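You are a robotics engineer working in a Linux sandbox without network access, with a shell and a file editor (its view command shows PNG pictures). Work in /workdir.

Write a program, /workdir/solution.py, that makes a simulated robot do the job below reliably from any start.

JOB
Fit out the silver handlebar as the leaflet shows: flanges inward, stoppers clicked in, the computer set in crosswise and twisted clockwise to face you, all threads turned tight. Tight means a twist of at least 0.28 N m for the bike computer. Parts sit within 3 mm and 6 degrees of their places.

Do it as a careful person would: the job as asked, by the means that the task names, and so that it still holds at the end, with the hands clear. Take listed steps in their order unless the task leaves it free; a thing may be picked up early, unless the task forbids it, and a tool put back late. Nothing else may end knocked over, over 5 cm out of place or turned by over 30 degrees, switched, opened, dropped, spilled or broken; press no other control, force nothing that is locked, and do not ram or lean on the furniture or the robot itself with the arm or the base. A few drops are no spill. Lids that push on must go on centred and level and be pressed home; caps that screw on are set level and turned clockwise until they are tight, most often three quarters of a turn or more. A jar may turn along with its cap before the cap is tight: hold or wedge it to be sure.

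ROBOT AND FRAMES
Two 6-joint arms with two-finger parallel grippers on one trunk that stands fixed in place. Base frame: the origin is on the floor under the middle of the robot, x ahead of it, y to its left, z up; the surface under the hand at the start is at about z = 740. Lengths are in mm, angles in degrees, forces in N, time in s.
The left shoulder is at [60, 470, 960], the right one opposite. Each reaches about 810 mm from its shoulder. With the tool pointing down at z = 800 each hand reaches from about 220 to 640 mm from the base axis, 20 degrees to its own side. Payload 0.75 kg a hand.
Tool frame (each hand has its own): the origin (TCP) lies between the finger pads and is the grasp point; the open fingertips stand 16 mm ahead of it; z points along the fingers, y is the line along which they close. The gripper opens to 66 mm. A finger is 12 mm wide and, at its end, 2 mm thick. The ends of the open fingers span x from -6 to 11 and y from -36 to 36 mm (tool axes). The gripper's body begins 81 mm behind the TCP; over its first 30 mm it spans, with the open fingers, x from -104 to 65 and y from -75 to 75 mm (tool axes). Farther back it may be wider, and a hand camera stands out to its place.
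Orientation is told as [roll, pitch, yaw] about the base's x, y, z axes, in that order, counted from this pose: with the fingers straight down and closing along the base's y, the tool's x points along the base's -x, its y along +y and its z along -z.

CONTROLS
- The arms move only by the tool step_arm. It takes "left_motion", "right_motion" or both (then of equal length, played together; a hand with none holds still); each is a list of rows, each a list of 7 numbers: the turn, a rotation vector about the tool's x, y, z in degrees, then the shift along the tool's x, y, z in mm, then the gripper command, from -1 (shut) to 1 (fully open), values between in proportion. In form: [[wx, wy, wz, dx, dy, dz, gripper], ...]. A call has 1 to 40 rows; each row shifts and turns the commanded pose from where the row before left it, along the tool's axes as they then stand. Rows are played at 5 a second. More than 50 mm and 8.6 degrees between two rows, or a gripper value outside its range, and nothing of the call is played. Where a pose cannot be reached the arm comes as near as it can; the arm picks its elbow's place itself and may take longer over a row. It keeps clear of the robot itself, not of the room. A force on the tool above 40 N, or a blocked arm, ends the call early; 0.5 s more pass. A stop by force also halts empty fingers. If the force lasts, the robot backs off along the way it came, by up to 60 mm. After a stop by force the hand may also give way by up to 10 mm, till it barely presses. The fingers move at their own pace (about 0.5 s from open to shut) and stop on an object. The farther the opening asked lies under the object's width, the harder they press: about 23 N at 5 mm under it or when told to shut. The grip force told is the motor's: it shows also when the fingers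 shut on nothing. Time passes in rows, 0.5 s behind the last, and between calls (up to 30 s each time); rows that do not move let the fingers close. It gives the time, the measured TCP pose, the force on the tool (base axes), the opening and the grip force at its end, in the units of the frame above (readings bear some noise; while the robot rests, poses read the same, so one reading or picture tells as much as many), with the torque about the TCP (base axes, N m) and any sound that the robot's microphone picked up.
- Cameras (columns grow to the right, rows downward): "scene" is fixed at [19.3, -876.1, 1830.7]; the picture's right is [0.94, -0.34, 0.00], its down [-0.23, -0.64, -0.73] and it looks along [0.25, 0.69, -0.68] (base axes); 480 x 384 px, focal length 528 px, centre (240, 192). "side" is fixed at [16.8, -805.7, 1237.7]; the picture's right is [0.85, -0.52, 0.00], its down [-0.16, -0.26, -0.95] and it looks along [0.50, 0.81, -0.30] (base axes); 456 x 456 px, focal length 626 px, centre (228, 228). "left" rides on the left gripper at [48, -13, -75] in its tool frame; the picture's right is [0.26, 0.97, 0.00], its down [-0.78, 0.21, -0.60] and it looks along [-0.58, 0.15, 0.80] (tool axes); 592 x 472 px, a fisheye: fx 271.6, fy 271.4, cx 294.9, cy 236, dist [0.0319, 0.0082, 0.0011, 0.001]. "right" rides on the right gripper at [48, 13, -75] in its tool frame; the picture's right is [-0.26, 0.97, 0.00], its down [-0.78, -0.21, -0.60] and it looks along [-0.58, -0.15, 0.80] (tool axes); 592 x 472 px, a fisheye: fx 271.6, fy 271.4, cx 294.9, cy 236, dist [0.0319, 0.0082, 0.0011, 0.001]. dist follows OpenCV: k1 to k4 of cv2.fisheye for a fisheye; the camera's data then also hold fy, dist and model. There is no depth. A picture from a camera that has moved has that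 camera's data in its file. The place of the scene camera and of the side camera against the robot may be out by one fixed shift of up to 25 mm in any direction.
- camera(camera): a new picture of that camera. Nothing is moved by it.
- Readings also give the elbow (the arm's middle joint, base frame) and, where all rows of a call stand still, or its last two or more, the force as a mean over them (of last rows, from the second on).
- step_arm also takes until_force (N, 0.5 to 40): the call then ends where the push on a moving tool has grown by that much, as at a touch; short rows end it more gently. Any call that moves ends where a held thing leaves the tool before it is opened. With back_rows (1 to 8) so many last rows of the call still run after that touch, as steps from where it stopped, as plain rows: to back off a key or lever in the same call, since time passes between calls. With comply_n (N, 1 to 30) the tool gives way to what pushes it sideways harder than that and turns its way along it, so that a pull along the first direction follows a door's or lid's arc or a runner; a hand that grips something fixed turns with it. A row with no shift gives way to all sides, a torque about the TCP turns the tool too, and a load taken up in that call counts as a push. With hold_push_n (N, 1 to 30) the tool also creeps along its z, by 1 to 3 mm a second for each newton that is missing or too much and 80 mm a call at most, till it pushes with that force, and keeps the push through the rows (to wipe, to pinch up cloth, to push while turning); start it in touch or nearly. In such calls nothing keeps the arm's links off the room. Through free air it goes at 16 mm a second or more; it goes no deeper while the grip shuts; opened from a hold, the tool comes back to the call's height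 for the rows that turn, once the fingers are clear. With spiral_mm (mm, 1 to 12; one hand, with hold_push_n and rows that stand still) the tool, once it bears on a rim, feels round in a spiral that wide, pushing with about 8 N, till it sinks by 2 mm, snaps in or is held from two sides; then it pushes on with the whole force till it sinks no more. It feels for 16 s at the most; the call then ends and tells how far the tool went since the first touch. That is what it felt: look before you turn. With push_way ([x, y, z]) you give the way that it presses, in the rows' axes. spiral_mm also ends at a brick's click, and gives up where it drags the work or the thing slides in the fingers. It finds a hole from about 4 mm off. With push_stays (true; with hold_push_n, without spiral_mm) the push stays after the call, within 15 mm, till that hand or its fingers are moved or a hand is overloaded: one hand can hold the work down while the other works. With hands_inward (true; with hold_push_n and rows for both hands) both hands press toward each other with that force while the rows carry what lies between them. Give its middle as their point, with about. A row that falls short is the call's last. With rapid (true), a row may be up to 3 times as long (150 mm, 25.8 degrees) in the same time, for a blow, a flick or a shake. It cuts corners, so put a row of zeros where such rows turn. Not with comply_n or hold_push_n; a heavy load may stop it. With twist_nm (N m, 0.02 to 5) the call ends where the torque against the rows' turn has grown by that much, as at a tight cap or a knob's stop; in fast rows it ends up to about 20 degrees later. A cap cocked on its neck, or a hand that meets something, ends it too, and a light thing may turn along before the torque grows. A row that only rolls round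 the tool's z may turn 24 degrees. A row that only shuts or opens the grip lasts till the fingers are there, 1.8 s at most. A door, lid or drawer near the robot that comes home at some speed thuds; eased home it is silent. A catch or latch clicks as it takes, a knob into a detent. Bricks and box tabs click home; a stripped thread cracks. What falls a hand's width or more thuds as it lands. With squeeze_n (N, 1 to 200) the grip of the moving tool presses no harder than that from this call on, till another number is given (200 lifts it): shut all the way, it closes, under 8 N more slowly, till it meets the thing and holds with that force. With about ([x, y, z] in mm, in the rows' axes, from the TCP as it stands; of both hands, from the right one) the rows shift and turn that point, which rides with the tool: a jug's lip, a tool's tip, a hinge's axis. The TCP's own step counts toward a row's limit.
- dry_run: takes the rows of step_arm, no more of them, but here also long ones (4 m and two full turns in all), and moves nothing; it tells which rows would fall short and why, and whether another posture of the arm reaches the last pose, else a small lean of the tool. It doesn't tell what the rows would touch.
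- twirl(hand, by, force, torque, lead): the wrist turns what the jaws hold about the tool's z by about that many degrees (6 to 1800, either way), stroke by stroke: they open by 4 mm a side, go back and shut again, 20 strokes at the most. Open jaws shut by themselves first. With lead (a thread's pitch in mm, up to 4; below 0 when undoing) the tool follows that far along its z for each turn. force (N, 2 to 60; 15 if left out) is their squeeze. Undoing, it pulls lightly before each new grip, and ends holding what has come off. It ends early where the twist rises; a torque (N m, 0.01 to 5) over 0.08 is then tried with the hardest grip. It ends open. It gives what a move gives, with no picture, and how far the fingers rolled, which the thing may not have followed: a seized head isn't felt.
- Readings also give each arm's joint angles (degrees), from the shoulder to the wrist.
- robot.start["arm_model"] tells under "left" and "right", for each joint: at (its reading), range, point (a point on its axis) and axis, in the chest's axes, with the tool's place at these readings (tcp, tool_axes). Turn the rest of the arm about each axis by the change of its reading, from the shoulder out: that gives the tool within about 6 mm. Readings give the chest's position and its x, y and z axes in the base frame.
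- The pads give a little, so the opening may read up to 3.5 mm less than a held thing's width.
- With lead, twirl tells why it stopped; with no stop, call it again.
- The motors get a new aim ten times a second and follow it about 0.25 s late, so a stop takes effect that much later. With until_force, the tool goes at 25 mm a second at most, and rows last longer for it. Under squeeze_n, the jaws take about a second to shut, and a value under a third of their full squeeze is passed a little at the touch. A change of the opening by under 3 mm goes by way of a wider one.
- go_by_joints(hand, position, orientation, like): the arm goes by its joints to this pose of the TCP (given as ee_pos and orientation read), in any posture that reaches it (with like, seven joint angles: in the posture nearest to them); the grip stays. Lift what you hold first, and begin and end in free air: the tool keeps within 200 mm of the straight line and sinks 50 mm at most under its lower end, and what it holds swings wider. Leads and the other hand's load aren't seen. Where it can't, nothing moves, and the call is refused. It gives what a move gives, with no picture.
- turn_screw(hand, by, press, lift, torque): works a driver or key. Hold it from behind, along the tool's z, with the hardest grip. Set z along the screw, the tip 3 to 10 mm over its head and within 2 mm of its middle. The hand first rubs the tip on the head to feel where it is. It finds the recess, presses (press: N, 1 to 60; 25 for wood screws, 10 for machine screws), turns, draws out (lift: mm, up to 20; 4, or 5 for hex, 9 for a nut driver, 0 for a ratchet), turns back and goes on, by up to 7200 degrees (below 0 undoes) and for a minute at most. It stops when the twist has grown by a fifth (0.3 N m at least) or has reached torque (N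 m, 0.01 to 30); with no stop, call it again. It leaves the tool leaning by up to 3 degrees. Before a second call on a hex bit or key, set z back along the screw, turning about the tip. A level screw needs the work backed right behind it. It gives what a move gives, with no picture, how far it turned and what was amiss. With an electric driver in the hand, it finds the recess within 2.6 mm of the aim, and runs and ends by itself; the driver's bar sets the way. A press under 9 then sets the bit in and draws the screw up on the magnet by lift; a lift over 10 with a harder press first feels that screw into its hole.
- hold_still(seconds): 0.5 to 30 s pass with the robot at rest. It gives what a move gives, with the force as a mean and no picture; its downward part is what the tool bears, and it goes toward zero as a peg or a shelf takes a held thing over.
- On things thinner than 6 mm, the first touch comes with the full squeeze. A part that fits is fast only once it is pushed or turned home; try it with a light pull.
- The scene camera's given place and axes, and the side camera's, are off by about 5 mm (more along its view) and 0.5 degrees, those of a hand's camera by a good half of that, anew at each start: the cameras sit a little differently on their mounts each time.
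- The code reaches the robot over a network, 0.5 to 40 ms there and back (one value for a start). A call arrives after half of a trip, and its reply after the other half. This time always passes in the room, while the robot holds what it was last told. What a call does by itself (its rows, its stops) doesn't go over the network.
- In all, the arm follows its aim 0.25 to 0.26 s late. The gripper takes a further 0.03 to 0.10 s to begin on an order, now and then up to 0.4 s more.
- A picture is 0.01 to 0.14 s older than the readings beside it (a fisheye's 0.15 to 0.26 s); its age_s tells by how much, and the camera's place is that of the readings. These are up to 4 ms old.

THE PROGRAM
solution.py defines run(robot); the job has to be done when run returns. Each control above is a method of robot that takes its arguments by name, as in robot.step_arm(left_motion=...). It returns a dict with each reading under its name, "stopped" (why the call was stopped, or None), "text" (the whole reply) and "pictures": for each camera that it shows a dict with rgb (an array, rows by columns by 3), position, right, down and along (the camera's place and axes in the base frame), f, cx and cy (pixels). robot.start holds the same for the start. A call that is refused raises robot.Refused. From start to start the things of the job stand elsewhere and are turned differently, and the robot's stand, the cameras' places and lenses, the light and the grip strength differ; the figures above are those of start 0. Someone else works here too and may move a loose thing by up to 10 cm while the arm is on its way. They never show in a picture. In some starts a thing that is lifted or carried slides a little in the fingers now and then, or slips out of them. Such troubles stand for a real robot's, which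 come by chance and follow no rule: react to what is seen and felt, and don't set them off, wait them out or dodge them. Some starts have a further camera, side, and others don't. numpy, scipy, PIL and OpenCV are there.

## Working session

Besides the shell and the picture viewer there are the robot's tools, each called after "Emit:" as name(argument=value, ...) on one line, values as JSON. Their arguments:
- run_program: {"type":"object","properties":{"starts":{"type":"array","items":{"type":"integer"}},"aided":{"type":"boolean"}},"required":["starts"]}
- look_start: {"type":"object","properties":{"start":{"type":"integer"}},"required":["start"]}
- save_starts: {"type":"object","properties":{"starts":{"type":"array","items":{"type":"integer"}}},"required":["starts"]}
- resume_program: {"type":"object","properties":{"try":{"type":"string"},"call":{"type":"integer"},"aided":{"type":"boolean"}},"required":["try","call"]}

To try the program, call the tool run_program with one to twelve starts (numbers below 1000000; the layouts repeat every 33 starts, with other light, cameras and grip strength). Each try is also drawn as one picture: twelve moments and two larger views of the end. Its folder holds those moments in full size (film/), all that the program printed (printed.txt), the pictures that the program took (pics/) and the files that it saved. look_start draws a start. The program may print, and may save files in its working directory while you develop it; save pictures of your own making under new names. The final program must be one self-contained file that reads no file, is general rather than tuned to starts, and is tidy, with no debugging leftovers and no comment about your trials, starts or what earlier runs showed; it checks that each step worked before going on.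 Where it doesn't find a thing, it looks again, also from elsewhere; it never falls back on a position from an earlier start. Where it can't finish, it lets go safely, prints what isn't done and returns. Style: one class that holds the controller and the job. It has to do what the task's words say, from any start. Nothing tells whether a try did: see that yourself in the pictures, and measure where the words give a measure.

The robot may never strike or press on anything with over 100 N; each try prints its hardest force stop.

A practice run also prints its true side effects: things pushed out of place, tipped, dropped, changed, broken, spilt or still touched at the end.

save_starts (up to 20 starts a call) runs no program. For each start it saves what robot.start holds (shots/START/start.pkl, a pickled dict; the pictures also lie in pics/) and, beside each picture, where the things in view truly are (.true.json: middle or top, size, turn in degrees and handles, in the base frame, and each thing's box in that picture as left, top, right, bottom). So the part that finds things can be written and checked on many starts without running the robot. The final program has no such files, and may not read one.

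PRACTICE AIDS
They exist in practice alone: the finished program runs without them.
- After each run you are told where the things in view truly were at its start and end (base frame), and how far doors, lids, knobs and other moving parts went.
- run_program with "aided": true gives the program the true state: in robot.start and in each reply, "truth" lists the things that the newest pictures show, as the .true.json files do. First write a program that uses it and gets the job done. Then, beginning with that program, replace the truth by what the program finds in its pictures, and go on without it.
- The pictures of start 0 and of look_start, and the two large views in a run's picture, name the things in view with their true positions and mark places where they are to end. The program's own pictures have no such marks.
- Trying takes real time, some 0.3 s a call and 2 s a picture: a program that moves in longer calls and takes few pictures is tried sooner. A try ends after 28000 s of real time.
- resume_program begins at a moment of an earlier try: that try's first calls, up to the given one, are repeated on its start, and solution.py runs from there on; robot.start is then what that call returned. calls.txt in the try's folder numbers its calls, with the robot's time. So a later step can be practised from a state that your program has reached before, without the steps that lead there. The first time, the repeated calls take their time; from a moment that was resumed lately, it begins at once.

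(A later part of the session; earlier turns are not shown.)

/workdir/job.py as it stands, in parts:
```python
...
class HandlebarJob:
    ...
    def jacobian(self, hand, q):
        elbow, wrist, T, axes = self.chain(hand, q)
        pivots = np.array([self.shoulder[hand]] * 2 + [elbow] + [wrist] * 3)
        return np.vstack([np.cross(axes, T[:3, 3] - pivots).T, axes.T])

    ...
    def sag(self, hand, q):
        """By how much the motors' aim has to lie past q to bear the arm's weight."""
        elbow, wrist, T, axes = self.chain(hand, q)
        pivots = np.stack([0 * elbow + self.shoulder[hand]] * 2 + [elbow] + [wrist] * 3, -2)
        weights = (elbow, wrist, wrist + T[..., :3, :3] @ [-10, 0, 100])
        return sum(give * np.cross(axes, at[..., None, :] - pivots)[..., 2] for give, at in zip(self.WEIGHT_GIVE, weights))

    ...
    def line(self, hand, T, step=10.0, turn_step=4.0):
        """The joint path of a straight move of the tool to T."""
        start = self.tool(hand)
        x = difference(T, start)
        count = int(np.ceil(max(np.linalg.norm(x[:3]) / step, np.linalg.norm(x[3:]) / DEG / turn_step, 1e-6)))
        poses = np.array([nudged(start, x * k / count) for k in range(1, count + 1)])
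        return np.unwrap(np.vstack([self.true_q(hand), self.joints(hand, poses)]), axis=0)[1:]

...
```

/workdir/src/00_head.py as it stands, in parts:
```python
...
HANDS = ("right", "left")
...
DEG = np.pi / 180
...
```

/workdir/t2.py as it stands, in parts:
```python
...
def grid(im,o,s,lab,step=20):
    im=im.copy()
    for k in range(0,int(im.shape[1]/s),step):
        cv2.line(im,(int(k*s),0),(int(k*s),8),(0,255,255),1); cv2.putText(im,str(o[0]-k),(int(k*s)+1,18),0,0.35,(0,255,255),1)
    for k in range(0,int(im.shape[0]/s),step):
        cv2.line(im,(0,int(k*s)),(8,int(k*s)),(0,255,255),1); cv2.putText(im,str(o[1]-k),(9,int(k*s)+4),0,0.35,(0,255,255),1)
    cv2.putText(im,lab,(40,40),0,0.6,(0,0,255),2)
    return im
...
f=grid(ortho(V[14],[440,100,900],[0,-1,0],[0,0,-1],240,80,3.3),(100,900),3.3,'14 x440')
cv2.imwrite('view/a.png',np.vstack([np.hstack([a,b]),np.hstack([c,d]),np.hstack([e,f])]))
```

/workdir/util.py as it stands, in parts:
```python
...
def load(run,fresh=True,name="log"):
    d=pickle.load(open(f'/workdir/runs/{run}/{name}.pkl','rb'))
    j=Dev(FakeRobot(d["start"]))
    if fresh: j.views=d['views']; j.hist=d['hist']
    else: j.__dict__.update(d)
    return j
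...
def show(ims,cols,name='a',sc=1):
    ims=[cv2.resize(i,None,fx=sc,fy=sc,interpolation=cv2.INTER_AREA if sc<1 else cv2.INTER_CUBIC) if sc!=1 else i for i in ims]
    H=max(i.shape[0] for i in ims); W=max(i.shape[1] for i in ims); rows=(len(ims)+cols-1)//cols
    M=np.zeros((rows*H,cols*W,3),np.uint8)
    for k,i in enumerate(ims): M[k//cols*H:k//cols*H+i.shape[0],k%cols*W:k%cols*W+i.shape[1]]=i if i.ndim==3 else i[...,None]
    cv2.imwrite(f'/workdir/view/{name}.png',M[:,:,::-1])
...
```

```bash
cd /workdir; cat src/dev_base.py src/e6.py src/e7.py src/e8.py util.py
```

```text
import pickle, time, os
np.set_printoptions(precision=2,suppress=True,linewidth=200)
class Counted:
    def __init__(s,robot,n=0): s.r=robot; s.n=n; s.start=robot.start; s.Refused=getattr(robot,'Refused',Exception)
    def __getattr__(s,name):
        f=getattr(s.r,name)
        def g(**k):
            s.n+=1; r=f(**k)
            if 'truth' in r: s.truth=r['truth']
            return r
        return g
class Dev(HandlebarJob):
    def __init__(s,robot):
        s.hist=[]; s.views=[]; s.t0=time.time()
        super().__init__(Counted(robot)); s.start={k:v for k,v in robot.start.items()}
    def take(s,reply):
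        super().take(reply)
        s.hist.append(({k:v for k,v in reply.items() if k not in('pictures','truth')},{h:s.aim[h].copy() for h in HANDS},{h:s.q[h].copy() for h in HANDS}))
        if reply['stopped']: print('  STOPPED',s.robot.n,reply['stopped'][:150])
    def look(s,hand,rested=False):
        v=super().look(hand,rested); v['n']=len(s.views); v['time']=s.reply['time_s']; v['call']=s.robot.n; v['truth']=s.robot.__dict__.get('truth'); s.views.append(v); return v
    def dump(s,name='log.pkl'):
        keep=('hand','rgb','q','width','lens','fix','n','time','call','truth')
        for v in s.views:
            for k in list(v):
                if k not in keep: del v[k]
        d={k:v for k,v in s.__dict__.items() if k!='robot'}; d['calls']=s.robot.n
        pickle.dump(d,open(name,'wb'))
    def mark(s,name): s.dump(name+'.pkl'); print('MARK',name,'call',s.robot.n,'t',s.reply['time_s'])
    @classmethod
    def resume(c,robot,path):
        s=c.__new__(c); s.__dict__.update(pickle.load(open('/workdir/runs/'+path+'.pkl','rb'))); s.robot=Counted(robot,s.calls)
        if 'sag' in s.__dict__:
            del s.sag; s.anchored={}
            for h in HANDS: s.anchor(h)
        return s
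    def note(s,solid,middle,T,share): s.__dict__.setdefault('notes',[]).append((solid['name'],middle,T,share))
    def tell(s,h,tag,T=None):
        print(' ',tag,'#%d'%s.robot.n,s.tool(h)[:3,3] if T is None else difference(s.tool(h),T)*np.repeat([1,1/DEG],3),'F',s.reply[h+'_force'],'w',s.reply[h+'_width'])
    def say(s,h,tag='',ref=None):
        r=s.reply; T=s.tool(h); t=r['text']; snd=[l for l in t.split('\n') if 'sound' in l or 'heard' in l]
        print(tag,'#%d'%s.robot.n,T[:3,3] if ref is None else difference(inverse(ref[0])@T,inverse(ref[0])@ref[1])*np.repeat([1,1/DEG],3),'F',np.array(r[h+'_force']) if ref is None else np.array(r[h+'_force'])@ref[0][:3,:3],'w',r[h+'_width'],*snd)
def relink(j):
    for p in j.parts: p['solid']={s['name']:s for s in (COLLAR,GRIP,STOPPER,COMPUTER)}[p['solid']['name']]
    return j
def tr(j,name):
    t=[t for t in j.views[-1]['truth'] or [] if t['name']==name]; return (t[0]['centre'],t[0]['yaw'],t[0]['tilt']) if t else None
def run(robot):
    j=Dev(robot)
    try: body(j)
    finally: j.dump()
def body(j):
    j.get_bearings(); j.mark('cal'); print([p['solid']['name'][:3] for p in j.parts])
    for h in HANDS:
        j.sight_end(h); print(h,j.notes[-1][2][:3,3]-j.notes[-1][1],j.notes[-1][3])
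        for name,solid,seat in SEATS:
            free=sorted([p for p in j.parts if p['solid'] is solid and not p.get('fitted')],key=lambda p:-SIDE[h]*p['pose'][1,3])
            if name=='inner collar': free=sorted(free[:2],key=lambda p:-p['pose'][1,3])
            plan=j.plan_round(h,free[0],seat); part=free[0]; k=len(j.notes); j.heard=''
            print(h,name,'cost %.1f'%plan['cost'],plan['opening'],(inverse(plan['tool'])@plan['pose'])[:3,2:].T.ravel())
            j.pick(plan)
            assert j.thread(h,seat)
            s=j.push_home(h,seat)
            T=j.measure_on_bar(h,solid,j.look(h),[seat,min(s,seat)-6])
            print('  gap',None if T is None else (inverse(j.on_bar(h,seat))@T)[:3,3],j.heard,[(np.round(n[2][:3,3]-n[1],1).tolist(),round(float(n[3]),2)) for n in j.notes[k:]])
        j.park(h)
    j.mark('bar')
def run(robot):
    j=Dev.resume(robot,'016_start28/cal')
    for p in j.parts: p['solid']={s['name']:s for s in (COLLAR,GRIP,STOPPER,COMPUTER)}[p['solid']['name']]
    try: body(j)
    finally: j.dump()
def tr(j,name):
    t=[t for t in j.views[-1]['truth'] or [] if t['name']==name]; return (t[0]['centre'],t[0]['yaw'],t[0]['tilt']) if t else None
def clasp(flip,lean,x,z): return downward((x,0,z),flip,lean)@frame(p=(-3.5,0,-6))
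def body(j):
    h='right'; M=frame(p=j.stand[:3,3]); V=[]; G=clasp(0,45,-15,-4)
    for yaw,lean in ((30,35),(60,40),(80,45)):
        j.travel(h,shifted(M@frame(about(2,yaw*DEG))@clasp(0,lean,-25,0),[-10,0,55])); V.append(j.look(h))
        M,sh=j.fit(MOUNT,M,V,[3,3,3,1,1,.1]); M=frame(p=M[:3,3]); print('M',M[:3,3],sh)
    part=[p for p in j.parts if p['solid'] is COMPUTER][0]
    part['pose']=axis_frame(part['pose'][:3,3],EZ,part['pose'][:3,1])
    j.pick({'hand':h,'part':part,'pose':part['pose'],'tool':part['pose']@clasp(0,0,0,-4),'opening':62})
    j.set_down(h,frame(about(2,98*DEG),(330,0,758)),62)
    b=j.best_grasp(h,part,np.array([part['pose']@G]),np.zeros(1)); print(b)
    j.pick({'hand':h,'part':part,'pose':part['pose'],'tool':part['pose']@G,'opening':62})
    at=lambda z,yaw: M@frame(about(2,yaw*DEG),[0,0,z])@inverse(part['in_hand'])
    j.travel(h,at(45,85)); I=part['in_hand']; print(j.check_hold(h,j.look(h)),difference(inverse(I)@part['in_hand'],np.eye(4))*np.repeat([1,1/DEG],3),j.notes[-1][3],tr(j,'bike computer'),(j.tool(h)@part['in_hand'])[:3,3])
    j.slide(h,at(28,90)); j.settle(h,at(28,90)); j.M=M; j.mark('c')
    def rep(tag):
        r=j.reply; j.look(h); T=inverse(M)@j.tool(h)@part['in_hand']; e=Rotation.from_matrix(T[:3,:3]).as_euler('xyz',degrees=True)
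        print(tag,T[:3,3].round(1),e.round(1),'F',r[h+'_force'],'Tq',r[h+'_wrist_torque'],tr(j,'bike computer'),j.heard); j.heard=''
    def do(T,step=5,ts=4,**o): j.follow({h:j.line(h,T,step,ts)},free=False,**o)
    for z in (22,17,12,7,2):
        do(at(z,90),3); rep('z%d'%z)
    for yaw in range(80,-25,-10):
        do(at(4,yaw)); rep('yaw%d'%yaw)
    j.held[h]=None; j.fingers(h,62); rep('open')
    j.slide(h,shifted(j.tool(h),[-20,0,40])); rep('up')
def run(robot):
    j=relink(Dev.resume(robot,'018_start28/c'))
    try: body(j)
    finally: j.dump()
def body(j):
    h='right'; M=j.M; part=j.held[h]; part['in_hand']=part['in_hand']@frame(about(2,-2.3*DEG))
    j.rest(h)
    at=lambda z,yaw: M@frame(about(2,yaw*DEG),[0,0,z])@inverse(part['in_hand'])
    def rep(tag):
        r=j.reply; j.look(h); T=inverse(M)@j.tool(h)@part['in_hand']; e=Rotation.from_matrix(T[:3,:3]).as_euler('xyz',degrees=True)
        print(tag,T[:3,3].round(1),e.round(1),'F',r[h+'_force'],'Tq',r[h+'_wrist_torque'],tr(j,'bike computer'),j.heard); j.heard=''
    def do(T,step=5,ts=4,**o): j.follow({h:j.line(h,T,step,ts)},free=False,**o)
    for psi in (75,55):
        j.slide(h,at(28,psi)); j.settle(h,at(28,psi))
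        do(at(8,psi),3); rep('in %d'%psi)
        do(at(8,psi-25)); rep('turned')
        do(at(27,psi-25)); rep('pull')
        do(at(8,psi-25)); do(at(8,5)); rep('5'); do(at(8,-2)); rep('-2'); do(at(8,-6)); rep('-6')
        do(at(12,psi+5)); rep('back'); do(at(30,psi+5)); rep('pull')
import os; os.environ.setdefault('OMP_NUM_THREADS','1'); os.environ.setdefault('OPENBLAS_NUM_THREADS','1')
from job import *
import re, glob, json, sys
class FakeRobot:
    def __init__(s,start): s.start=start
def load(run,fresh=True,name="log"):
    d=pickle.load(open(f'/workdir/runs/{run}/{name}.pkl','rb'))
    j=Dev(FakeRobot(d["start"]))
    if fresh: j.views=d['views']; j.hist=d['hist']
    else: j.__dict__.update(d)
    return j
def truth(n):
    th={}
    for f in glob.glob(f'/workdir/shots/{n%33}/pics/*.true.json'):
        for t in json.load(open(f))['things']: th[(t['name'],tuple(t['centre']))]=t
    return list(th.values())
def show(ims,cols,name='a',sc=1):
    ims=[cv2.resize(i,None,fx=sc,fy=sc,interpolation=cv2.INTER_AREA if sc<1 else cv2.INTER_CUBIC) if sc!=1 else i for i in ims]
    H=max(i.shape[0] for i in ims); W=max(i.shape[1] for i in ims); rows=(len(ims)+cols-1)//cols
    M=np.zeros((rows*H,cols*W,3),np.uint8)
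    for k,i in enumerate(ims): M[k//cols*H:k//cols*H+i.shape[0],k%cols*W:k%cols*W+i.shape[1]]=i if i.ndim==3 else i[...,None]
    cv2.imwrite(f'/workdir/view/{name}.png',M[:,:,::-1])
def loadcal(run):
    j=load(run); j.offset,j.mount,fx=pickle.load(open(f'/workdir/cal_{run}.pkl','rb'))
    for v,f in zip(j.views,fx): v['fix']=f
    return j
def bright(im,g=0.55): return (255*(im/255.)**g).astype(np.uint8)
def overlay(j,solid,T,v,size=None,sc=3,g=0.7,pad=15,im=None):
    L=inverse(j.camera(v))@T; P,N=outline(solid,inverse(L)[:3,3]); px=to_pixels(v['lens'],apply(L,P))
    lo=np.maximum(px.min(0)-pad,0).astype(int); hi=np.minimum(px.max(0)+pad,[591,471]).astype(int)
    if (hi-lo).min()<8: return None
    if size: sc=size/(hi-lo).max()
    im=cv2.resize((bright(v['rgb'],g) if im is None else im)[lo[1]:hi[1],lo[0]:hi[0]],None,fx=sc,fy=sc,interpolation=cv2.INTER_CUBIC)
    for p in (px-lo+.5)*sc-.5: cv2.circle(im,(int(p[0]*8),int(p[1]*8)),8,(0,255,0),-1,cv2.LINE_AA,3)
    cv2.putText(im,str(v.get('n','')),(2,12),0,.45,(255,255,0),1)
    return im
def load5(run):
    import geo0
    V,X=geo0.load(run); j=loadcal('006_start13'); j.views=[]
    for n,p in enumerate(V):
        j.views.append({'hand':p['h'],'rgb':np.array(p['rgb']),'width':66.,'lens':j.lens['left'],'pose':frame(p['R'],p['C']),'n':n})
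    j.camera=lambda v:v['pose']
    return j
def tposes(things):
    out=[]
    for t in things:
        c=np.array(t['centre'],float); y=t['yaw']*DEG
        if abs(c[1])>560: continue
        ax=np.array([-np.sin(y),np.cos(y),0])
        if t['name']=='lock collar': out.append(('collar',COLLAR,axis_frame(c,ax,EZ)))
        if t['name']=='flanged grip': out.append(('grip',GRIP,axis_frame(c,ax,EZ)))
        if t['name']=='bar end stopper': out.append(('stopper',STOPPER,axis_frame(c+[0,0,9],-EZ,EY)))
        if t['name']=='bike computer': out.append(('computer',COMPUTER,frame(about(2,y+np.pi/2),c+[0,0,10])))
    return out
def nearest(j,solid,T,n=4,views=None):
    sc=[]
    for v in views or j.views:
        e=j.edges(solid,T,v,1)
        if e: sc.append((len(e[0])*np.median(e[3]),v['n'],v))
    return [s[2] for s in sorted(sc,key=lambda s:-s[0])[:n]]
def shapefit(make,p,groups,its=5,spread=(5,5,5,10,10,.1),prior=1.):
    # groups: list of [j,T,views]; joint Gauss-Newton over shape and poses
    p=np.array(p,float); p0=p.copy()
    for it in range(its):
        S=make(p); n=len(p); H=np.zeros((n+6*len(groups),)*2); g=np.zeros(len(H)); H[:n,:n]=np.eye(n)/prior**2; g[:n]=(p0-p)/prior**2; rs=[]
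        for gi,G in enumerate(groups):
            j,T,V=G; T,sh=j.fit(S,T,V,spread,(2.5,1.5,1,.7,.7)); G[1]=T
            idx=np.r_[:n,n+6*gi:n+6*gi+6]; H[idx[n:],idx[n:]]+=(np.array(spread)*np.repeat([1,DEG],3))**-2.
            for v in V:
                e=j.edges(S,T,v,1)
                if not e: continue
                P,N,off,sc,con=e; eye=(inverse(T)@j.camera(v))[:3,3]; Js=[]
                for k in range(n):
                    P2,N2=outline(make(p+.1*np.eye(n)[k]),eye); d=np.linalg.norm(P[:,None]-P2[None],axis=2); b=d.argmin(1)
                    Js.append(((P2[b]-P)*N).sum(1)/.1*(d.min(1)<.3))
                J=np.c_[np.array(Js).T,N,np.cross(P,N)]; noise=.4/sc+.05; w=np.clip(con/.15,0,1)**2/(1+(off/1.5/noise)**2)**2/(4*noise**2)
                H[np.ix_(idx,idx)]+=J.T@(J*w[:,None]); g[idx]+=J.T@(w*off); rs+=list(np.abs(off*sc)[con>.1])
        x=np.linalg.solve(H,g); p=p+x[:n]
        for gi,G in enumerate(groups): G[1]=G[1]@nudged(np.eye(4),x[n+6*gi:n+6*gi+6])
    print(p,'+-',np.sqrt(np.diag(np.linalg.inv(H)))[:n],'median px',np.median(rs))
    return p
def render(j,v,blocks,box=None,sc=2,g=.6):
    x0,y0,x1,y1=box or (0,0,592,472)
    px=np.stack(np.meshgrid(np.arange(x0,x1,1.),np.arange(y0,y1,1.)),-1); C=j.camera(v); R=(to_rays(v['lens'],px)@C[:3,:3].T).reshape(-1,3); t=np.full(len(R),10.); act=np.arange(len(R))
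    for _ in range(40):
        d=np.concatenate([distances(blocks,C[:3,3]+R[a]*t[a,None]) for a in np.array_split(act,max(1,len(act)//20000))]); t[act]+=d; act=act[(d>.05)&(t[act]<900)]
        if not len(act): break
    t=np.minimum(t,900).reshape(px.shape[:2]).astype(np.float32)
    e=(np.abs(cv2.Laplacian(t,cv2.CV_32F))>3)&(t<=cv2.blur(t,(3,3)))
    im=cv2.resize(bright(v['rgb'],g)[y0:y1,x0:x1],None,fx=sc,fy=sc,interpolation=cv2.INTER_CUBIC)
    ys,xs=np.nonzero(e); im[ys*sc+sc//2,xs*sc+sc//2]=(0,255,0)
    cv2.putText(im,str(v.get('n','')),(2,12),0,.45,(255,255,0),1)
    return im
def world(n):
    j=load('006_start13'); M=pickle.load(open('/workdir/mounts.pkl','rb'))[n]; th=truth(n)
    j.stand=frame(p=[*M,881]); j.stand_blocks=stand_blocks(j.stand); j.ends={h:j.stand@bar_end(SIDE[h]) for h in HANDS}
    lf=[t for t in th if t['name']=='handlebar leaflet']
    c,y=(np.array(lf[0]['centre'])-[20,0,0],lf[0]['yaw']+90) if lf else (np.array([M[0]+30,M[1],873]),0)
    j.fixtures=ROOM+j.stand_blocks+[block(frame(about(2,y*DEG)@about(1,-54*DEG),c)@frame(p=(0,0,-30)),(230,250,33))]
    rests=[t for t in th if 'grip rest' in t['name']]
    for nm,so,T in tposes(th):
        if abs(T[1,3]-M[1])>500: continue
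        if so in (GRIP,COLLAR):
            r=min(rests,key=lambda r:abs(np.cross([np.cos(r['yaw']*DEG),np.sin(r['yaw']*DEG),0],T[:3,3]-r['centre'])[2])+.3*np.linalg.norm(T[:3,3]-r['centre']))
            T=axis_frame(T[:3,3],-np.array([np.cos(r['yaw']*DEG),np.sin(r['yaw']*DEG),0]),EZ)
            if so is GRIP: j.fixtures+=rest_blocks(T)
        if so is COMPUTER: T=shifted(T,[0,0,-2])
        if so is STOPPER and T[2,3]<761.5: T=frame(about(2,-51*DEG-np.pi/2)@about(1,112*DEG),T[:3,3]-[0,0,7])
        j.parts.append({'solid':so,'pose':T})
    return j
def topview(j,sc=.6,extra=()):
    xs,ys=np.arange(760,160,-2.),np.arange(560,-620,-2.)+j.stand[1,3]
    g=np.stack(np.meshgrid(xs,ys,indexing='ij'),-1); im=np.full(g.shape[:2]+(3,),255,np.uint8); B=np.array(j.obstacles()[1:])
    for z,c in ((746,(200,170,120)),(755,(230,120,40)),(772,(200,80,20)),(820,(120,120,255)),(845,(90,90,200)),(865,(60,60,60))):
        im[distances(B,np.concatenate([g,np.full(g.shape[:2]+(1,),z)],-1))<0]=c
    for T in [p['pose'] for p in j.parts]+list(extra):
        p=np.array([ys[0]-T[1,3],xs[0]-T[0,3]])/2; d=-T[1::-1,0]*25
        cv2.arrowedLine(im,tuple(p.astype(int).tolist()),tuple((p+d).astype(int).tolist()),(0,160,0),1)
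    return im
```

```bash
cd /workdir; ls runs | tail -30; ls runs/016_start26 runs/016_start26/film | head -50; ls view | head -50; cat t9.py | head -60
```

```text
002_start1
004_start1
005_start1
005_start7
006_start0
006_start13
006_start24
006_start3
006_start41
006_start55
007_start13
008_start13
009_start13
010_start13
011_start13
012_start13
013_start13
014_start13
015_start13
016_start22
016_start26
016_start28
017_start28
018_start28
019_start28
runs/016_start26:
bar.pkl
cal.pkl
calls.txt
film
film.png
log.pkl
pics
printed.txt
solution.py

runs/016_start26/film:
00_0s.png
01_19s.png
02_64s.png
03_81s.png
04_110s.png
05_130s.png
06_169s.png
07_204s.png
08_239s.png
09_283s.png
10_353s.png
11_415s.png
a.png
b.png
mask_left.png
mask_right.png
scene_0.png
scene_1.png
scene_2.png
side_0.png
side_1.png
side_2.png
from util import *
for n in (4,13,14,15,31):
    j=world(n); j.offset={h:np.zeros(6) for h in HANDS}
    j.parts=[p for p in j.parts if p['solid'] is COMPUTER]; c=j.parts[0]; c['pose'][2,3]=760
    opts=[(f,l,a,r) for f in (0,180) for l in (-40,-20,0,20,32,40,46,52) for a in (-24,-12,0,12,24) for r in (0,)]
    G=np.array([clasping(f,l,a,r,5 if r else 6) for f,l,a,r in opts])
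    out=[]
    for d in range(-90,91,15):
        P=shifted(c['pose'],[6*abs(d)/60,0,0])@frame(about(2,d*DEG))
        out.append('%d:%.0f'%(d,min(j.grasp_costs(h,c,P@G,0)[0].min() for h in HANDS)))
    print(n,*out)
    opts=[(f,l,a,r,dp) for f in (0,180) for l in range(-56,57,4) for a in (-28,-14,0,14,28) for r,dp in ((0,3),(-13,3),(13,3),(16,3),(-16,3))]
    G=np.array([clasping(*o) for o in opts]); out=[]
    for h in HANDS:
        costs,e=j.grasp_costs(h,c,c['pose']@G,0,5)
        for k in np.argsort(costs)[:3]:
            if costs[k]<np.inf: out.append((round(float(costs[k]),1),h[0],opts[k],np.round(j.gaps(h,j.joints(h,c['pose']@G[k]),55,j.fixtures),1).tolist()))
    print('  ',sorted(out)[:3])
```

View /workdir/start0/pics/000_scene.png

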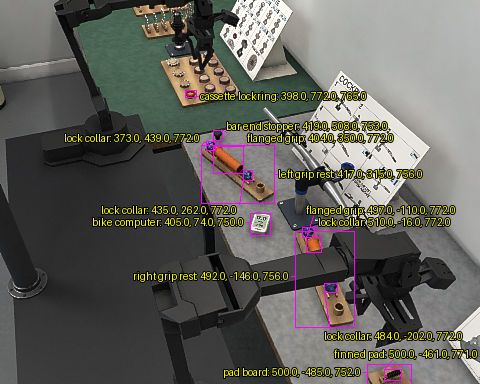

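View /workdir/runs/016_start26/film.png

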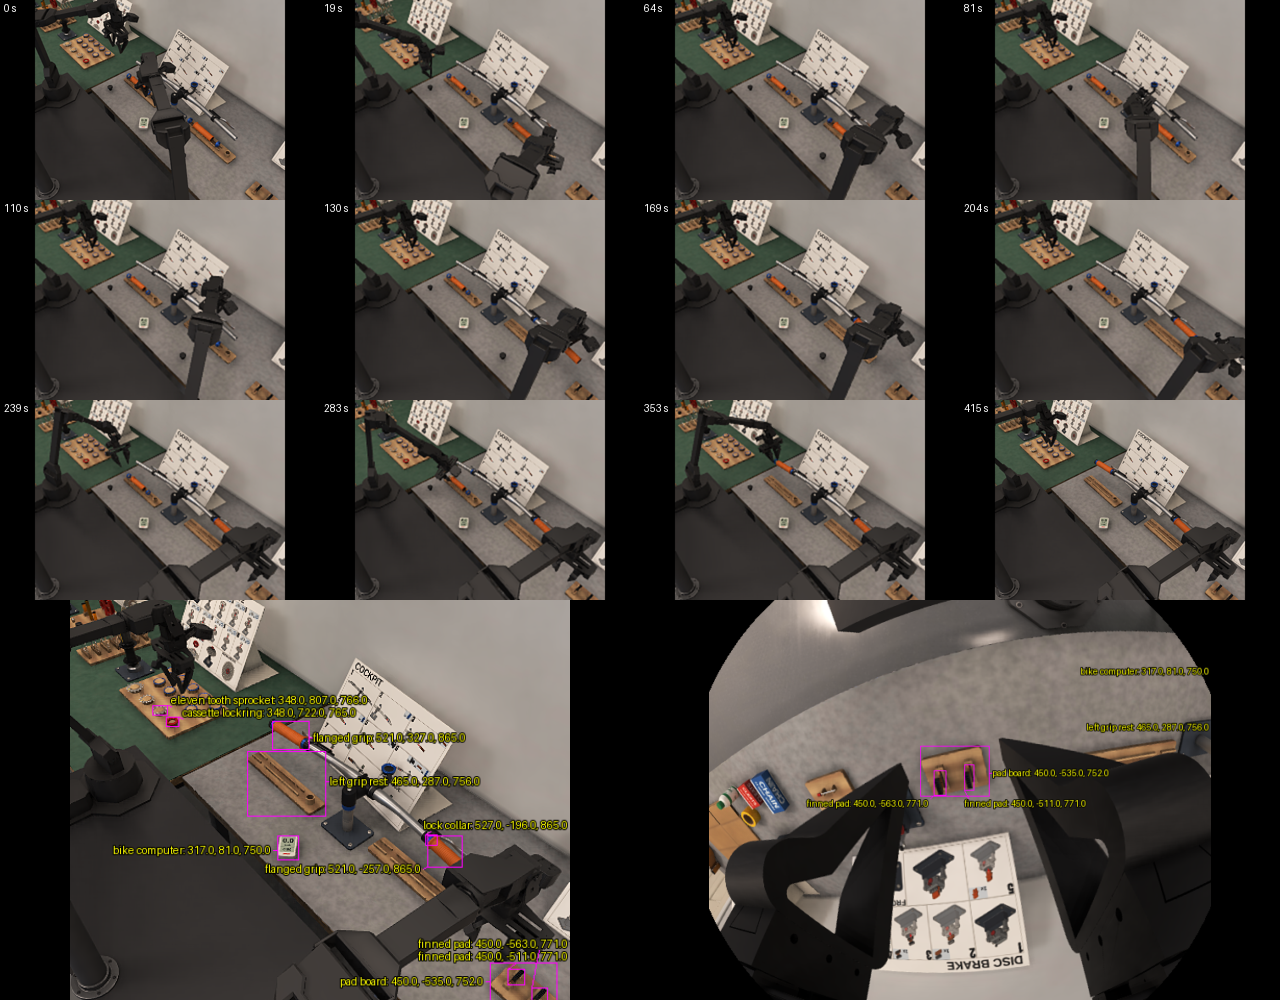

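```bash
cd /workdir; cat runs/016_start26/printed.txt | cut -c1-220; cat runs/016_start28/printed.txt | cut -c1-220 | head -60
```

```text
MARK cal call 41 t 37.5
['gri', 'gri', 'col', 'col', 'col', 'col', 'sto', 'sto', 'com']
right [ 0.46 -0.8  -0.45] 0.8288447
right inner collar cost 22.7 46 [ 1.   0.  -0.   8.2  0.  10. ]
  at #60 [ 0.14  1.67  1.39  0.21 -0.25  0.34] F [-0.9, -0.2, 1.9] w 46.0
  pre #69 [-1.15  0.49 -0.09  0.01  0.21  0.18] F [-3.5, -0.9, 0.8] w 29.3
  spiral #72 [ 7.18 72.57  1.53 -0.07 -0.33 -0.29] F [-1.4, -2.8, -1.5] w 29.3
  home 1.4 #73 [ 0.89  1.72 -1.55 -1.55  1.42 -1.13] F [-16.4, -15.3, 7.0] w 29.4
  gap [ 0.23 -0.28 -1.41]  [([0.5, -0.7, -0.5], 0.98), ([-0.5, 0.1, 0.9], 0.98), ([0.4, -0.6, 0.5], 1.0), ([-0.4, -1.4, -0.3], 0.46)]
right grip cost 33.3 46 [  1.   -0.   -0.  -16.5   0.   10. ]
  at #88 [-0.37  1.09  0.59  0.2  -0.07  0.37] F [-3.5, -3.1, 1.2] w 46.1
  pre #97 [-0.07 -0.06 -0.22  0.17 -0.11 -0.23] F [-4.2, -0.6, 0.2] w 29.2
  STOPPED 100 stopped in row 3 (right hand): it sank and bears again, or is held from two sides; the commanded pose is now the measured one
  spiral #100 [ 0.79 14.22  3.58 -1.87 -0.03 -1.28] F [1.4, -0.4, 0.3] w 29.2
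  home -0.3 #101 [ 0.62 -0.18 -2.27 -0.79  1.21 -0.34] F [-11.2, -9.6, -0.2] w 29.8
  gap [-0.05  1.26 -0.01]  [([1.5, -1.0, 1.0], 0.89), ([-0.1, -0.0, 0.4], 0.88), ([0.1, -0.8, -2.1], 0.86), ([0.0, -0.0, 1.3], 0.88)]
right outer collar cost 30.4 46 [ 1.   0.   0.   8.2  0.  10. ]
  at #116 [ 0.    4.27  1.31 -0.05 -0.35  0.76] F [0.0, 2.2, 1.6] w 45.2
  pre #125 [ 0.83 -1.01  0.58  0.21 -0.19 -0.42] F [-3.8, -1.3, 0.2] w 29.4
  STOPPED 128 stopped in row 3 (right hand): it sank and bears again, or is held from two sides; the commanded pose is now the measured one
  spiral #128 [ 1.64 14.13  0.91 -0.85  0.18 -0.75] F [-1.1, 0.0, 0.8] w 29.4
  home -1.0 #129 [ 0.19 -0.79 -0.14 -0.95  1.31 -0.85] F [-13.5, -9.5, 4.7] w 29.4
  gap [ 0.01  0.33 -1.5 ]  [([3.5, -1.2, -0.6], 0.99), ([0.0, 0.1, 0.3], 0.94), ([0.4, -0.2, 0.1], 1.0), ([-0.2, -1.5, 0.3], 0.69)]
right stopper cost 0.0 46 [ 0.71 -0.    0.71  7.46  0.   10.96]
  at #144 [ 1.35  0.11  0.46  0.14 -0.37 -0.19] F [-1.6, -3.1, 1.2] w 46.2
  pre #153 [ 0.09  0.01  0.64 -0.02  0.01  0.02] F [-2.0, -0.4, 0.9] w 28.5
  STOPPED 156 stopped in row 3 (right hand): it sank and bears again, or is held from two sides; the commanded pose is now the measured one
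  spiral #156 [ 2.28 22.65  0.99  0.1   0.21 -0.4 ] F [-0.6, 1.4, 1.0] w 28.5
  home -1.3 #157 [ 0.06 -1.32 -0.09  0.01  0.33 -0.44] F [-14.7, -9.3, 8.4] w 28.5
  home -0.0 #158 [ 0.49 -0.03 -1.75 -0.47  1.   -1.14] F [-22.0, -17.5, 12.1] w 28.8
  gap [-0.03  0.34  0.22] heard: snap [([0.1, 0.8, 0.3], 0.96), ([-0.2, 0.2, 0.2], 0.92), ([0.5, -0.2, -0.9], 0.96), ([0.1, 0.2, 0.3], 0.7)]
left [-0.56  0.17 -0.58] 0.87328774
left inner collar cost 1.3 46 [ 0.88 -0.    0.47  6.37 -0.   11.52]
  at #182 [ 0.26 -0.63  0.32 -0.25 -0.03  0.22] F [-0.1, 0.9, -0.8] w 45.9
  pre #191 [-0.19  0.61  0.21  0.14  0.06  0.03] F [-4.1, 0.3, 0.2] w 29.4
  spiral #194 [  5.99 -61.96   2.81   0.18   0.1    0.94] F [-2.7, 2.9, -2.9] w 29.4
  home 2.6 #195 [ 1.2  -2.58 -2.62  0.78  0.75  0.19] F [-15.3, 12.9, 5.4] w 29.8
  gap [-0.17  0.2  -1.15]  [([0.0, -0.2, -0.2], 0.94), ([-0.2, 0.5, 1.0], 0.88), ([-0.2, 0.0, 1.3], 1.0), ([-0.3, 1.1, 0.2], 0.98)]
left grip cost 16.4 46 [ 1.  -0.  -0.   3.5 -0.  10. ]
  at #209 [-0.55 -0.04 -0.59 -0.18  0.19 -0.01] F [-2.3, 0.2, -1.1] w 45.5
  pre #218 [-0.1  -0.7   0.33  0.18  0.07 -0.17] F [0.8, 0.6, -0.7] w 29.7
  STOPPED 221 stopped in row 3 (left hand): it sank and bears again, or is held from two sides; the commanded pose is now the measured one
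  spiral #221 [  3.12 -17.84   1.8    0.73   0.84  -0.45] F [3.1, -1.8, 2.1] w 29.7
  home 0.2 #222 [-0.49 -0.38 -0.89  0.69  0.95  1.4 ] F [-9.0, 4.8, 1.3] w 29.7
  gap [ 0.09  1.03 -2.88]  [([-0.2, -0.2, 0.3], 0.85), ([-0.1, 0.0, 0.3], 0.86), ([-0.3, 0.6, 0.2], 0.91), ([-0.2, 2.9, 1.0], 0.93)]
left outer collar cost 12.7 46 [ 0.98 -0.    0.21  6.28 -0.   10.59]
  at #235 [-0.3   0.07  0.48 -0.15 -0.08 -0.28] F [-4.4, 2.2, 0.9] w 45.6
  pre #244 [ 0.9   1.13  0.84  0.2  -0.1   0.13] F [0.5, 0.7, 0.8] w 29.2
  STOPPED 247 stopped in row 3 (left hand): it sank and bears again, or is held from two sides; the commanded pose is now the measured one
  spiral #247 [  2.04 -17.64  -2.91   0.85   0.38   1.04] F [1.0, 0.7, 4.0] w 29.4
  home 2.2 #248 [ 0.16 -2.2   0.11  0.24  0.24  0.66] F [-8.9, 3.9, 3.7] w 29.4
  gap [ 0.03 -0.12 -1.56]  [([-0.2, -0.9, 0.4], 0.99), ([0.1, 0.0, -0.4], 0.95), ([0.2, -2.8, -0.5], 0.96), ([-0.1, 1.6, -0.1], 0.9)]
left stopper cost 0.4 46 [ 0.5  -0.    0.87  6.31 -0.   11.87]
  at #260 [-0.21 -0.76  0.3   0.16 -0.04 -0.17] F [-1.4, 0.7, 1.2] w 46.4
  pre #267 [ 0.48  0.01  0.19 -0.27  0.02  0.25] F [1.5, -0.3, -0.6] w 28.7
  STOPPED 270 stopped in row 3 (left hand): it sank and bears again, or is held from two sides; the commanded pose is now the measured one
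  spiral #270 [  2.44 -21.8    1.    -0.32   0.17   0.01] F [0.2, -1.5, 1.1] w 28.7
  home -1.9 #271 [-0.36  1.88 -0.09  0.33 -0.08  1.06] F [-1.2, 8.6, 3.7] w 28.7
  home -1.9 #272 [-0.17  1.89 -0.28  0.45  0.24  1.63] F [-15.0, 16.4, 9.7] w 28.6
  gap [-0.    0.44 -1.54] heard: snap [([-0.4, -1.0, 1.3], 0.98), ([-0.0, 0.1, -0.3], 0.99), ([-0.2, -0.5, -0.3], 0.94), ([-0.2, 1.5, 0.4], 0.89)]
MARK bar call 278 t 414.9
MARK cal call 41 t 36.1
['gri', 'gri', 'col', 'col', 'col', 'col', 'sto', 'sto', 'com']
right [ 1.08 -0.91  0.99] 0.8711043
right inner collar cost 1.4 46 [ 1.   -0.    0.    8.92  0.    7.  ]
  at #59 [ 0.47 -0.19 -0.1   0.06 -0.04 -0.07] F [-0.4, -0.2, 0.2] w 45.9
  pre #68 [ 0.13 -0.27  0.28 -0.14  0.16 -0.09] F [-4.7, -0.6, -0.2] w 29.1
  spiral #71 [ 7.91 76.45  0.06 -0.3  -0.21  1.25] F [-3.8, -2.5, -0.5] w 29.1
  home -0.1 #72 [ 0.53 -0.01 -1.15 -1.44  1.41 -0.66] F [-18.8, -14.8, 7.0] w 29.1
  gap [ 0.71 -0.31 -0.23]  [([0.5, -1.7, 0.2], 1.0), ([0.0, 0.3, 1.2], 1.0), ([0.6, -0.3, 0.0], 1.0), ([-0.7, -0.1, -0.3], 0.68)]
right grip cost 1.0 46 [  1.    0.    0.  -16.5   0.    7. ]
  at #86 [ 0.63 -0.31  0.07  0.   -0.   -0.12] F [1.6, 1.9, -1.0] w 46.2
  pre #95 [ 0.55  0.09 -0.18  0.05 -0.15  0.07] F [-1.8, -0.4, -2.1] w 29.8
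  STOPPED 98 stopped in row 3 (right hand): it sank and bears again, or is held from two sides; the commanded pose is now the measured one
  spiral #98 [ 2.79 23.53  0.43 -0.3   0.24  0.68] F [0.9, 0.7, -1.2] w 29.8
  home -1.0 #99 [-0.6  -0.76 -1.14 -1.18  1.15 -0.94] F [-13.3, -9.8, 5.7] w 29.8
  gap [ 0.44  0.76 -0.43]  [([0.7, -1.2, 0.3], 0.96), ([0.1, -0.1, 0.6], 0.93), ([0.4, -0.6, -0.2], 0.76), ([-0.5, -0.4, 0.8], 0.79)]
right outer collar cost 0.4 46 [0.88 0.   0.47 7.61 0.   9.18]
  at #111 [ 0.47 -0.3  -0.59  0.25  0.14 -0.25] F [0.0, -0.6, 1.3] w 45.8
  pre #118 [ 0.37 -0.36  0.16 -0.08 -0.38 -0.  ] F [-3.5, -0.5, 1.2] w 28.9
  STOPPED 121 stopped in row 3 (right hand): it sank and bears again, or is held from two sides; the commanded pose is now the measured one
  spiral #121 [ 0.13  9.7  -0.77 -0.91  0.15 -1.31] F [0.0, 2.0, -4.0] w 29.0
  pre #128 [ 0.33 -0.54 -0.14  0.1  -0.05 -0.29] F [2.4, -0.7, 0.1] w 29.0
  STOPPED 131 stopped in row 3 (right hand): it sank and bears again, or is held from two sides; the commanded pose is now the measured one
  spiral #131 [ 0.62 13.84 -1.34 -0.28  0.71 -0.92] F [-1.6, 0.8, -0.5] w 29.0
  home -1.4 #132 [ 0.24 -1.39 -0.41 -0.2   0.55 -0.85] F [-10.5, -9.2, 7.6] w 29.0
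  home 1.5 #133 [ 0.61  1.55 -2.34 -1.01  1.07 -1.62] F [-17.3, -16.0, 9.8] w 29.0
  gap [-0.09 -0.22 -1.73]  [([1.2, -0.5, -0.4], 0.94), ([-0.1, -0.4, 0.7], 0.88), ([0.2, 0.3, -0.7], 0.84), ([0.2, -0.1, -0.4], 1.0), ([-0.1, -1.7, -0.2], 1.0)]
right stopper cost 0.9 46 [ 0.71  0.    0.71  7.46 -0.   10.96]
  at #146 [-0.28 -0.48  0.17  0.13 -0.42  0.3 ] F [1.4, -0.5, 1.0] w 46.0
  pre #155 [-12.55 -16.88 -34.42 -12.55  94.68 -80.8 ] F [0.9, -1.3, -1.9] w 28.3
  spiral #158 [  0.66  -8.11 -57.11 -12.49  93.77 -80.99] F [-2.3, -0.1, 0.2] w 28.3
  pre #165 [  1.32  -1.63 -56.42 -13.22  93.08 -80.11] F [-0.3, 0.8, -1.5] w 28.3
  spiral #168 [ 27.87  11.25 -93.34 -11.87  92.2  -80.13] F [0.0, -1.8, 8.4] w 28.3
  pre #176 [ 52.81  47.06 -63.94 -18.56  81.02 -73.06] F [-1.9, 0.6, -0.8] w 28.3
  spiral #179 [ 77.62  57.44 -94.02 -18.1   79.96 -71.53] F [-4.8, 2.6, 9.2] w 28.3
  home 33.3 #180 [ 3.75 33.14  0.02  0.    0.   -0.1 ] F [-5.4, 1.7, 9.1] w 28.3
  home 33.5 #181 [ 4.84 33.34  0.12 -0.43  0.61 -1.13] F [-10.0, -3.0, 13.3] w 28.3
  gap None  [([-0.1, -0.6, 0.9], 0.96), ([-0.4, -0.0, -0.2], 0.95), ([-0.8, -0.1, -0.2], 0.96), ([0.0, -0.2, 0.0], 0.95), ([-0.1, 0.1, -0.1], 1.0), ([-0.4, -2.7, -0.0], 0.17)]
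left [-0.8   0.22 -0.29] 0.9744166
left inner collar cost 2.3 46 [ 1.   -0.   -0.    8.92  0.    7.  ]
  at #203 [-0.1  -0.28 -0.71  0.13  0.06 -0.05] F [1.2, -0.4, 1.5] w 46.0
  pre #212 [0.84 0.78 0.12 0.17 0.07 0.06] F [4.4, -1.4, -1.6] w 28.9
  spiral #215 [  6.39 -67.8    1.18   0.17  -0.08   0.01] F [-4.0, 3.2, -2.1] w 28.9
  home 2.0 #216 [ 1.74 -1.95 -3.17  1.29  1.11  0.79] F [-15.5, 14.7, 4.5] w 27.9
  gap [-0.08 -0.16 -0.97]  [([-1.0, 0.4, -1.2], 0.99), ([0.2, -0.2, 0.6], 0.95), ([-0.7, -0.3, 0.9], 0.99), ([-0.2, 1.0, -0.2], 0.58)]
left grip cost 2.5 46 [  1.    0.   -0.  -16.5  -0.    7. ]
  at #228 [-0.25  0.58  0.17  0.1   0.32 -0.08] F [-1.2, 2.0, 0.8] w 46.0
  pre #237 [ 0.14 -0.77  0.53  0.17 -0.08 -0.28] F [-4.4, 0.6, -0.7] w 30.0
  STOPPED 240 stopped in row 3 (left hand): it sank and bears again, or is held from two sides; the commanded pose is now the measured one
  spiral #240 [  1.06 -19.64   2.38   1.32   0.17   1.98] F [-0.3, 0.3, -1.4] w 30.0
  STOPPED 241 stopped in row 11 (left hand): the force on the tool passed its limit at 40 N (the readings are from after the stop); the commanded pose is now the me
  home -102.3 #241 [ -9.03 101.51  -5.52   3.9    3.62   2.79] F [3.1, -2.3, 2.4] w 30.1
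  STOPPED 242 stopped in row 11 (left hand): the force on the tool passed its limit at 40 N (the readings are from after the stop); the commanded pose is now the me
  home -100.9 #242 [-9.14 99.87 -6.13  6.32  5.99  4.46] F [1.1, -0.7, 4.5] w 29.9
  gap [  -0.25    0.85 -107.78]  [([-0.7, 0.1, 0.1], 0.96), ([0.0, 0.0, 0.4], 0.95), ([-0.4, 0.2, -0.9], 0.84), ([-11.0, 107.2, 0.8], 0.81)]
left outer collar cost 1.2 46 [ 1.    0.    0.    8.92 -0.    7.  ]
  at #254 [0.31 0.4  0.31 0.15 0.05 0.05] F [-1.0, 2.3, 1.8] w 46.1
Traceback (most recent call last):
```

```bash
cd /workdir; cat > t10.py <<'E'
from util import *
for run in ('016_start26','016_start22','019_start28'):
    j=load(run,False); X=[];Y=[]
    for r,aim,q in j.hist:
        if r['stopped']: continue
        for h in HANDS:
            w=np.r_[r[h+'_force'],1000*np.array(r[h+'_wrist_torque'])]
            X.append((aim[h]-q[h]-j.sag(h,q[h]))/DEG); Y.append(-j.jacobian(h,q[h]).T@w/1000)
    X=np.array(X);Y=np.array(Y)
    import matplotlib; matplotlib.use('Agg'); import matplotlib.pyplot as P
    f,ax=P.subplots(2,3,figsize=(13,7))
    for k,a in enumerate(ax.ravel()):
        a.plot(X[:,k],Y[:,k],'.',ms=3); a.set_xlim(-5,5); a.grid(); ok=(np.abs(X).max(1)<6)
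        print(run,k,np.polyfit(X[ok,k],Y[ok,k],1)*[57.3,1])
    if run=='016_start26': f.savefig('view/a.png',dpi=80)
E
python3 t10.py
```

```text
Traceback (most recent call last):
  File "/workdir/t10.py", line 10, in <module>
    import matplotlib; matplotlib.use('Agg'); import matplotlib.pyplot as P
    ^^^^^^^^^^^^^^^^^
ModuleNotFoundError: No module named 'matplotlib'
```

```bash
cd /workdir; cat >> util.py <<'E'
def scatter(x,y,xl=None,yl=None,W=400,H=300,title=''):
    x,y=np.array(x),np.array(y); xl=xl or (x.min(),x.max()); yl=yl or (y.min(),y.max()); im=np.full((H,W,3),255,np.uint8)
    f=lambda a,b:(int((a-xl[0])/(xl[1]-xl[0])*(W-1)),int((yl[1]-b)/(yl[1]-yl[0])*(H-1)))
    cv2.line(im,f(xl[0],0),f(xl[1],0),(180,180,180)); cv2.line(im,f(0,yl[0]),f(0,yl[1]),(180,180,180))
    for a,b in zip(x,y): cv2.circle(im,f(a,b),1,(0,0,200),-1)
    cv2.putText(im,'%s x %.1f..%.1f y %.1f..%.1f'%(title,*xl,*yl),(2,12),0,.4,(0,0,0),1); cv2.rectangle(im,(0,0),(W-1,H-1),(0,0,0))
    return im
E
cat > t10.py <<'E'
from util import *
for run in ('016_start26','016_start22','019_start28'):
    j=load(run,False); X=[];Y=[]
    for r,aim,q in j.hist:
        if r['stopped']: continue
        for h in HANDS:
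            w=np.r_[r[h+'_force'],1000*np.array(r[h+'_wrist_torque'])]
            X.append((aim[h]-q[h]-j.sag(h,q[h]))/DEG); Y.append(-j.jacobian(h,q[h]).T@w/1000)
    X=np.array(X);Y=np.array(Y); ims=[]
    for k in range(6):
        ok=(np.abs(X).max(1)<6); ims.append(scatter(X[ok,k],Y[ok,k],title=str(k)))
        print(run,k,np.polyfit(X[ok,k],Y[ok,k],1)*[57.3,1])
    if run=='016_start26': show(ims,3)
E
python3 t10.py
```

```text
016_start26 0 [53.55  0.09]
016_start26 1 [21.6  -0.02]
016_start26 2 [90.8  -0.07]
016_start26 3 [26.27 -0.04]
016_start26 4 [54.58 -0.08]
016_start26 5 [3.62 0.  ]
016_start22 0 [25.04  0.01]
016_start22 1 [-0.99 -0.05]
016_start22 2 [107.76   0.04]
016_start22 3 [4.67 0.03]
016_start22 4 [-27.26   0.05]
016_start22 5 [3.84 0.01]
019_start28 0 [33.18  0.08]
019_start28 1 [52.92 -0.25]
019_start28 2 [100.96   0.18]
019_start28 3 [5.29 0.01]
019_start28 4 [-24.9   -0.01]
019_start28 5 [1.37 0.01]
```

View /workdir/view/a.png

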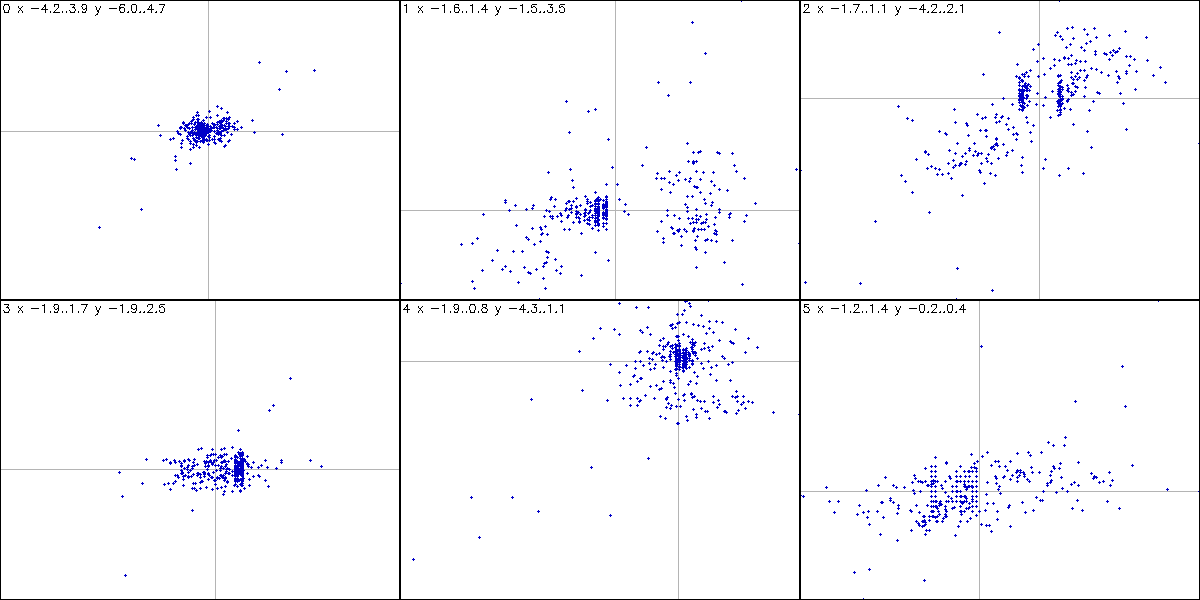

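```bash
cd /workdir; cat > t10.py <<'E'
from util import *
for run in ('016_start26','016_start28'):
    j=load(run,False)
    for n,(r,aim,q) in enumerate(j.hist):
        if r['stopped']: continue
        for h in HANDS:
            w=np.r_[r[h+'_force'],1000*np.array(r[h+'_wrist_torque'])]
            if abs(w[1])>8: print(n,h[0],'d',(aim[h]-q[h]-j.sag(h,q[h]))/DEG,'tau',-j.jacobian(h,q[h]).T@w/1000,'F',w[:3],w[3:]/1000)
E
python3 t10.py
```

```text
45 r d [ 1.04  0.4  -0.33  0.49 -1.91  0.01] tau [ 2.45  1.9  -4.03  0.87 -4.29  0.29] F [-16.4 -15.3   7. ] [0.06 0.03 0.3 ]
68 r d [ 1.45  0.97 -1.65  0.21 -0.47  1.15] tau [ 1.49 -1.22 -3.87  0.58 -2.79  0.39] F [-11.2  -9.6  -0.2] [0.16 0.02 0.38]
91 r d [ 1.6   0.63 -0.57  0.52 -1.37  0.61] tau [ 2.16  0.95 -3.57  0.94 -3.17  0.18] F [-13.5  -9.5   4.7] [0.07 0.01 0.18]
114 r d [ 2.16  0.69 -0.78  0.68 -1.14  0.94] tau [ 2.17  2.58 -2.4   1.34 -2.46  0.17] F [-14.7  -9.3   8.4] [ 0.1  -0.06  0.2 ]
115 r d [ 3.87  0.96 -1.27  1.65 -1.81  0.92] tau [ 4.7   3.47 -3.88  2.49 -3.58  0.25] F [-22.  -17.5  12.1] [0.2  0.07 0.46]
144 l d [-1.34  0.54 -0.59 -0.81 -0.96 -0.35] tau [-2.79  1.11 -4.21 -1.55 -2.71 -0.18] F [-15.3  12.9   5.4] [-0.03  0.02 -0.22]
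205 l d [-2.2  -0.2  -0.04 -0.84 -0.41 -0.71] tau [-3.44  1.63  1.02 -0.39 -0.2  -0.16] F [-1.2  8.6  3.7] [-0.02  0.03 -0.4 ]
206 l d [-4.22  0.58 -0.46 -1.94 -1.42 -0.75] tau [-5.99  3.1  -1.19 -1.89 -2.46 -0.22] F [-15.   16.4   9.7] [-0.21  0.05 -0.61]
44 r d [ 1.37  0.58 -0.71  0.66 -1.57  0.51] tau [ 1.84  1.26 -5.56  0.85 -4.67  0.28] F [-18.8 -14.8   7. ] [ 0.06 -0.06  0.28]
66 r d [ 1.51  0.89 -1.23  0.67 -0.97  0.32] tau [ 1.54  1.29 -3.68  0.56 -3.11  0.12] F [-13.3  -9.8   5.7] [ 0.19 -0.08  0.12]
92 r d [ 2.33  0.52 -0.52  0.91 -1.01  0.57] tau [ 2.46  1.97 -1.83  1.32 -1.7   0.17] F [-10.5  -9.2   7.6] [0.17 0.08 0.28]
93 r d [ 3.86  0.84 -0.96  2.12 -1.29  0.36] tau [ 4.46  2.19 -3.69  2.49 -2.48  0.23] F [-17.3 -16.    9.8] [0.18 0.09 0.35]
159 l d [-1.23  0.44 -0.71 -0.16 -1.11 -0.65] tau [-2.14  0.3  -5.66 -0.43 -3.97 -0.19] F [-15.5  14.7   4.5] [-0.05 -0.09 -0.21]
```

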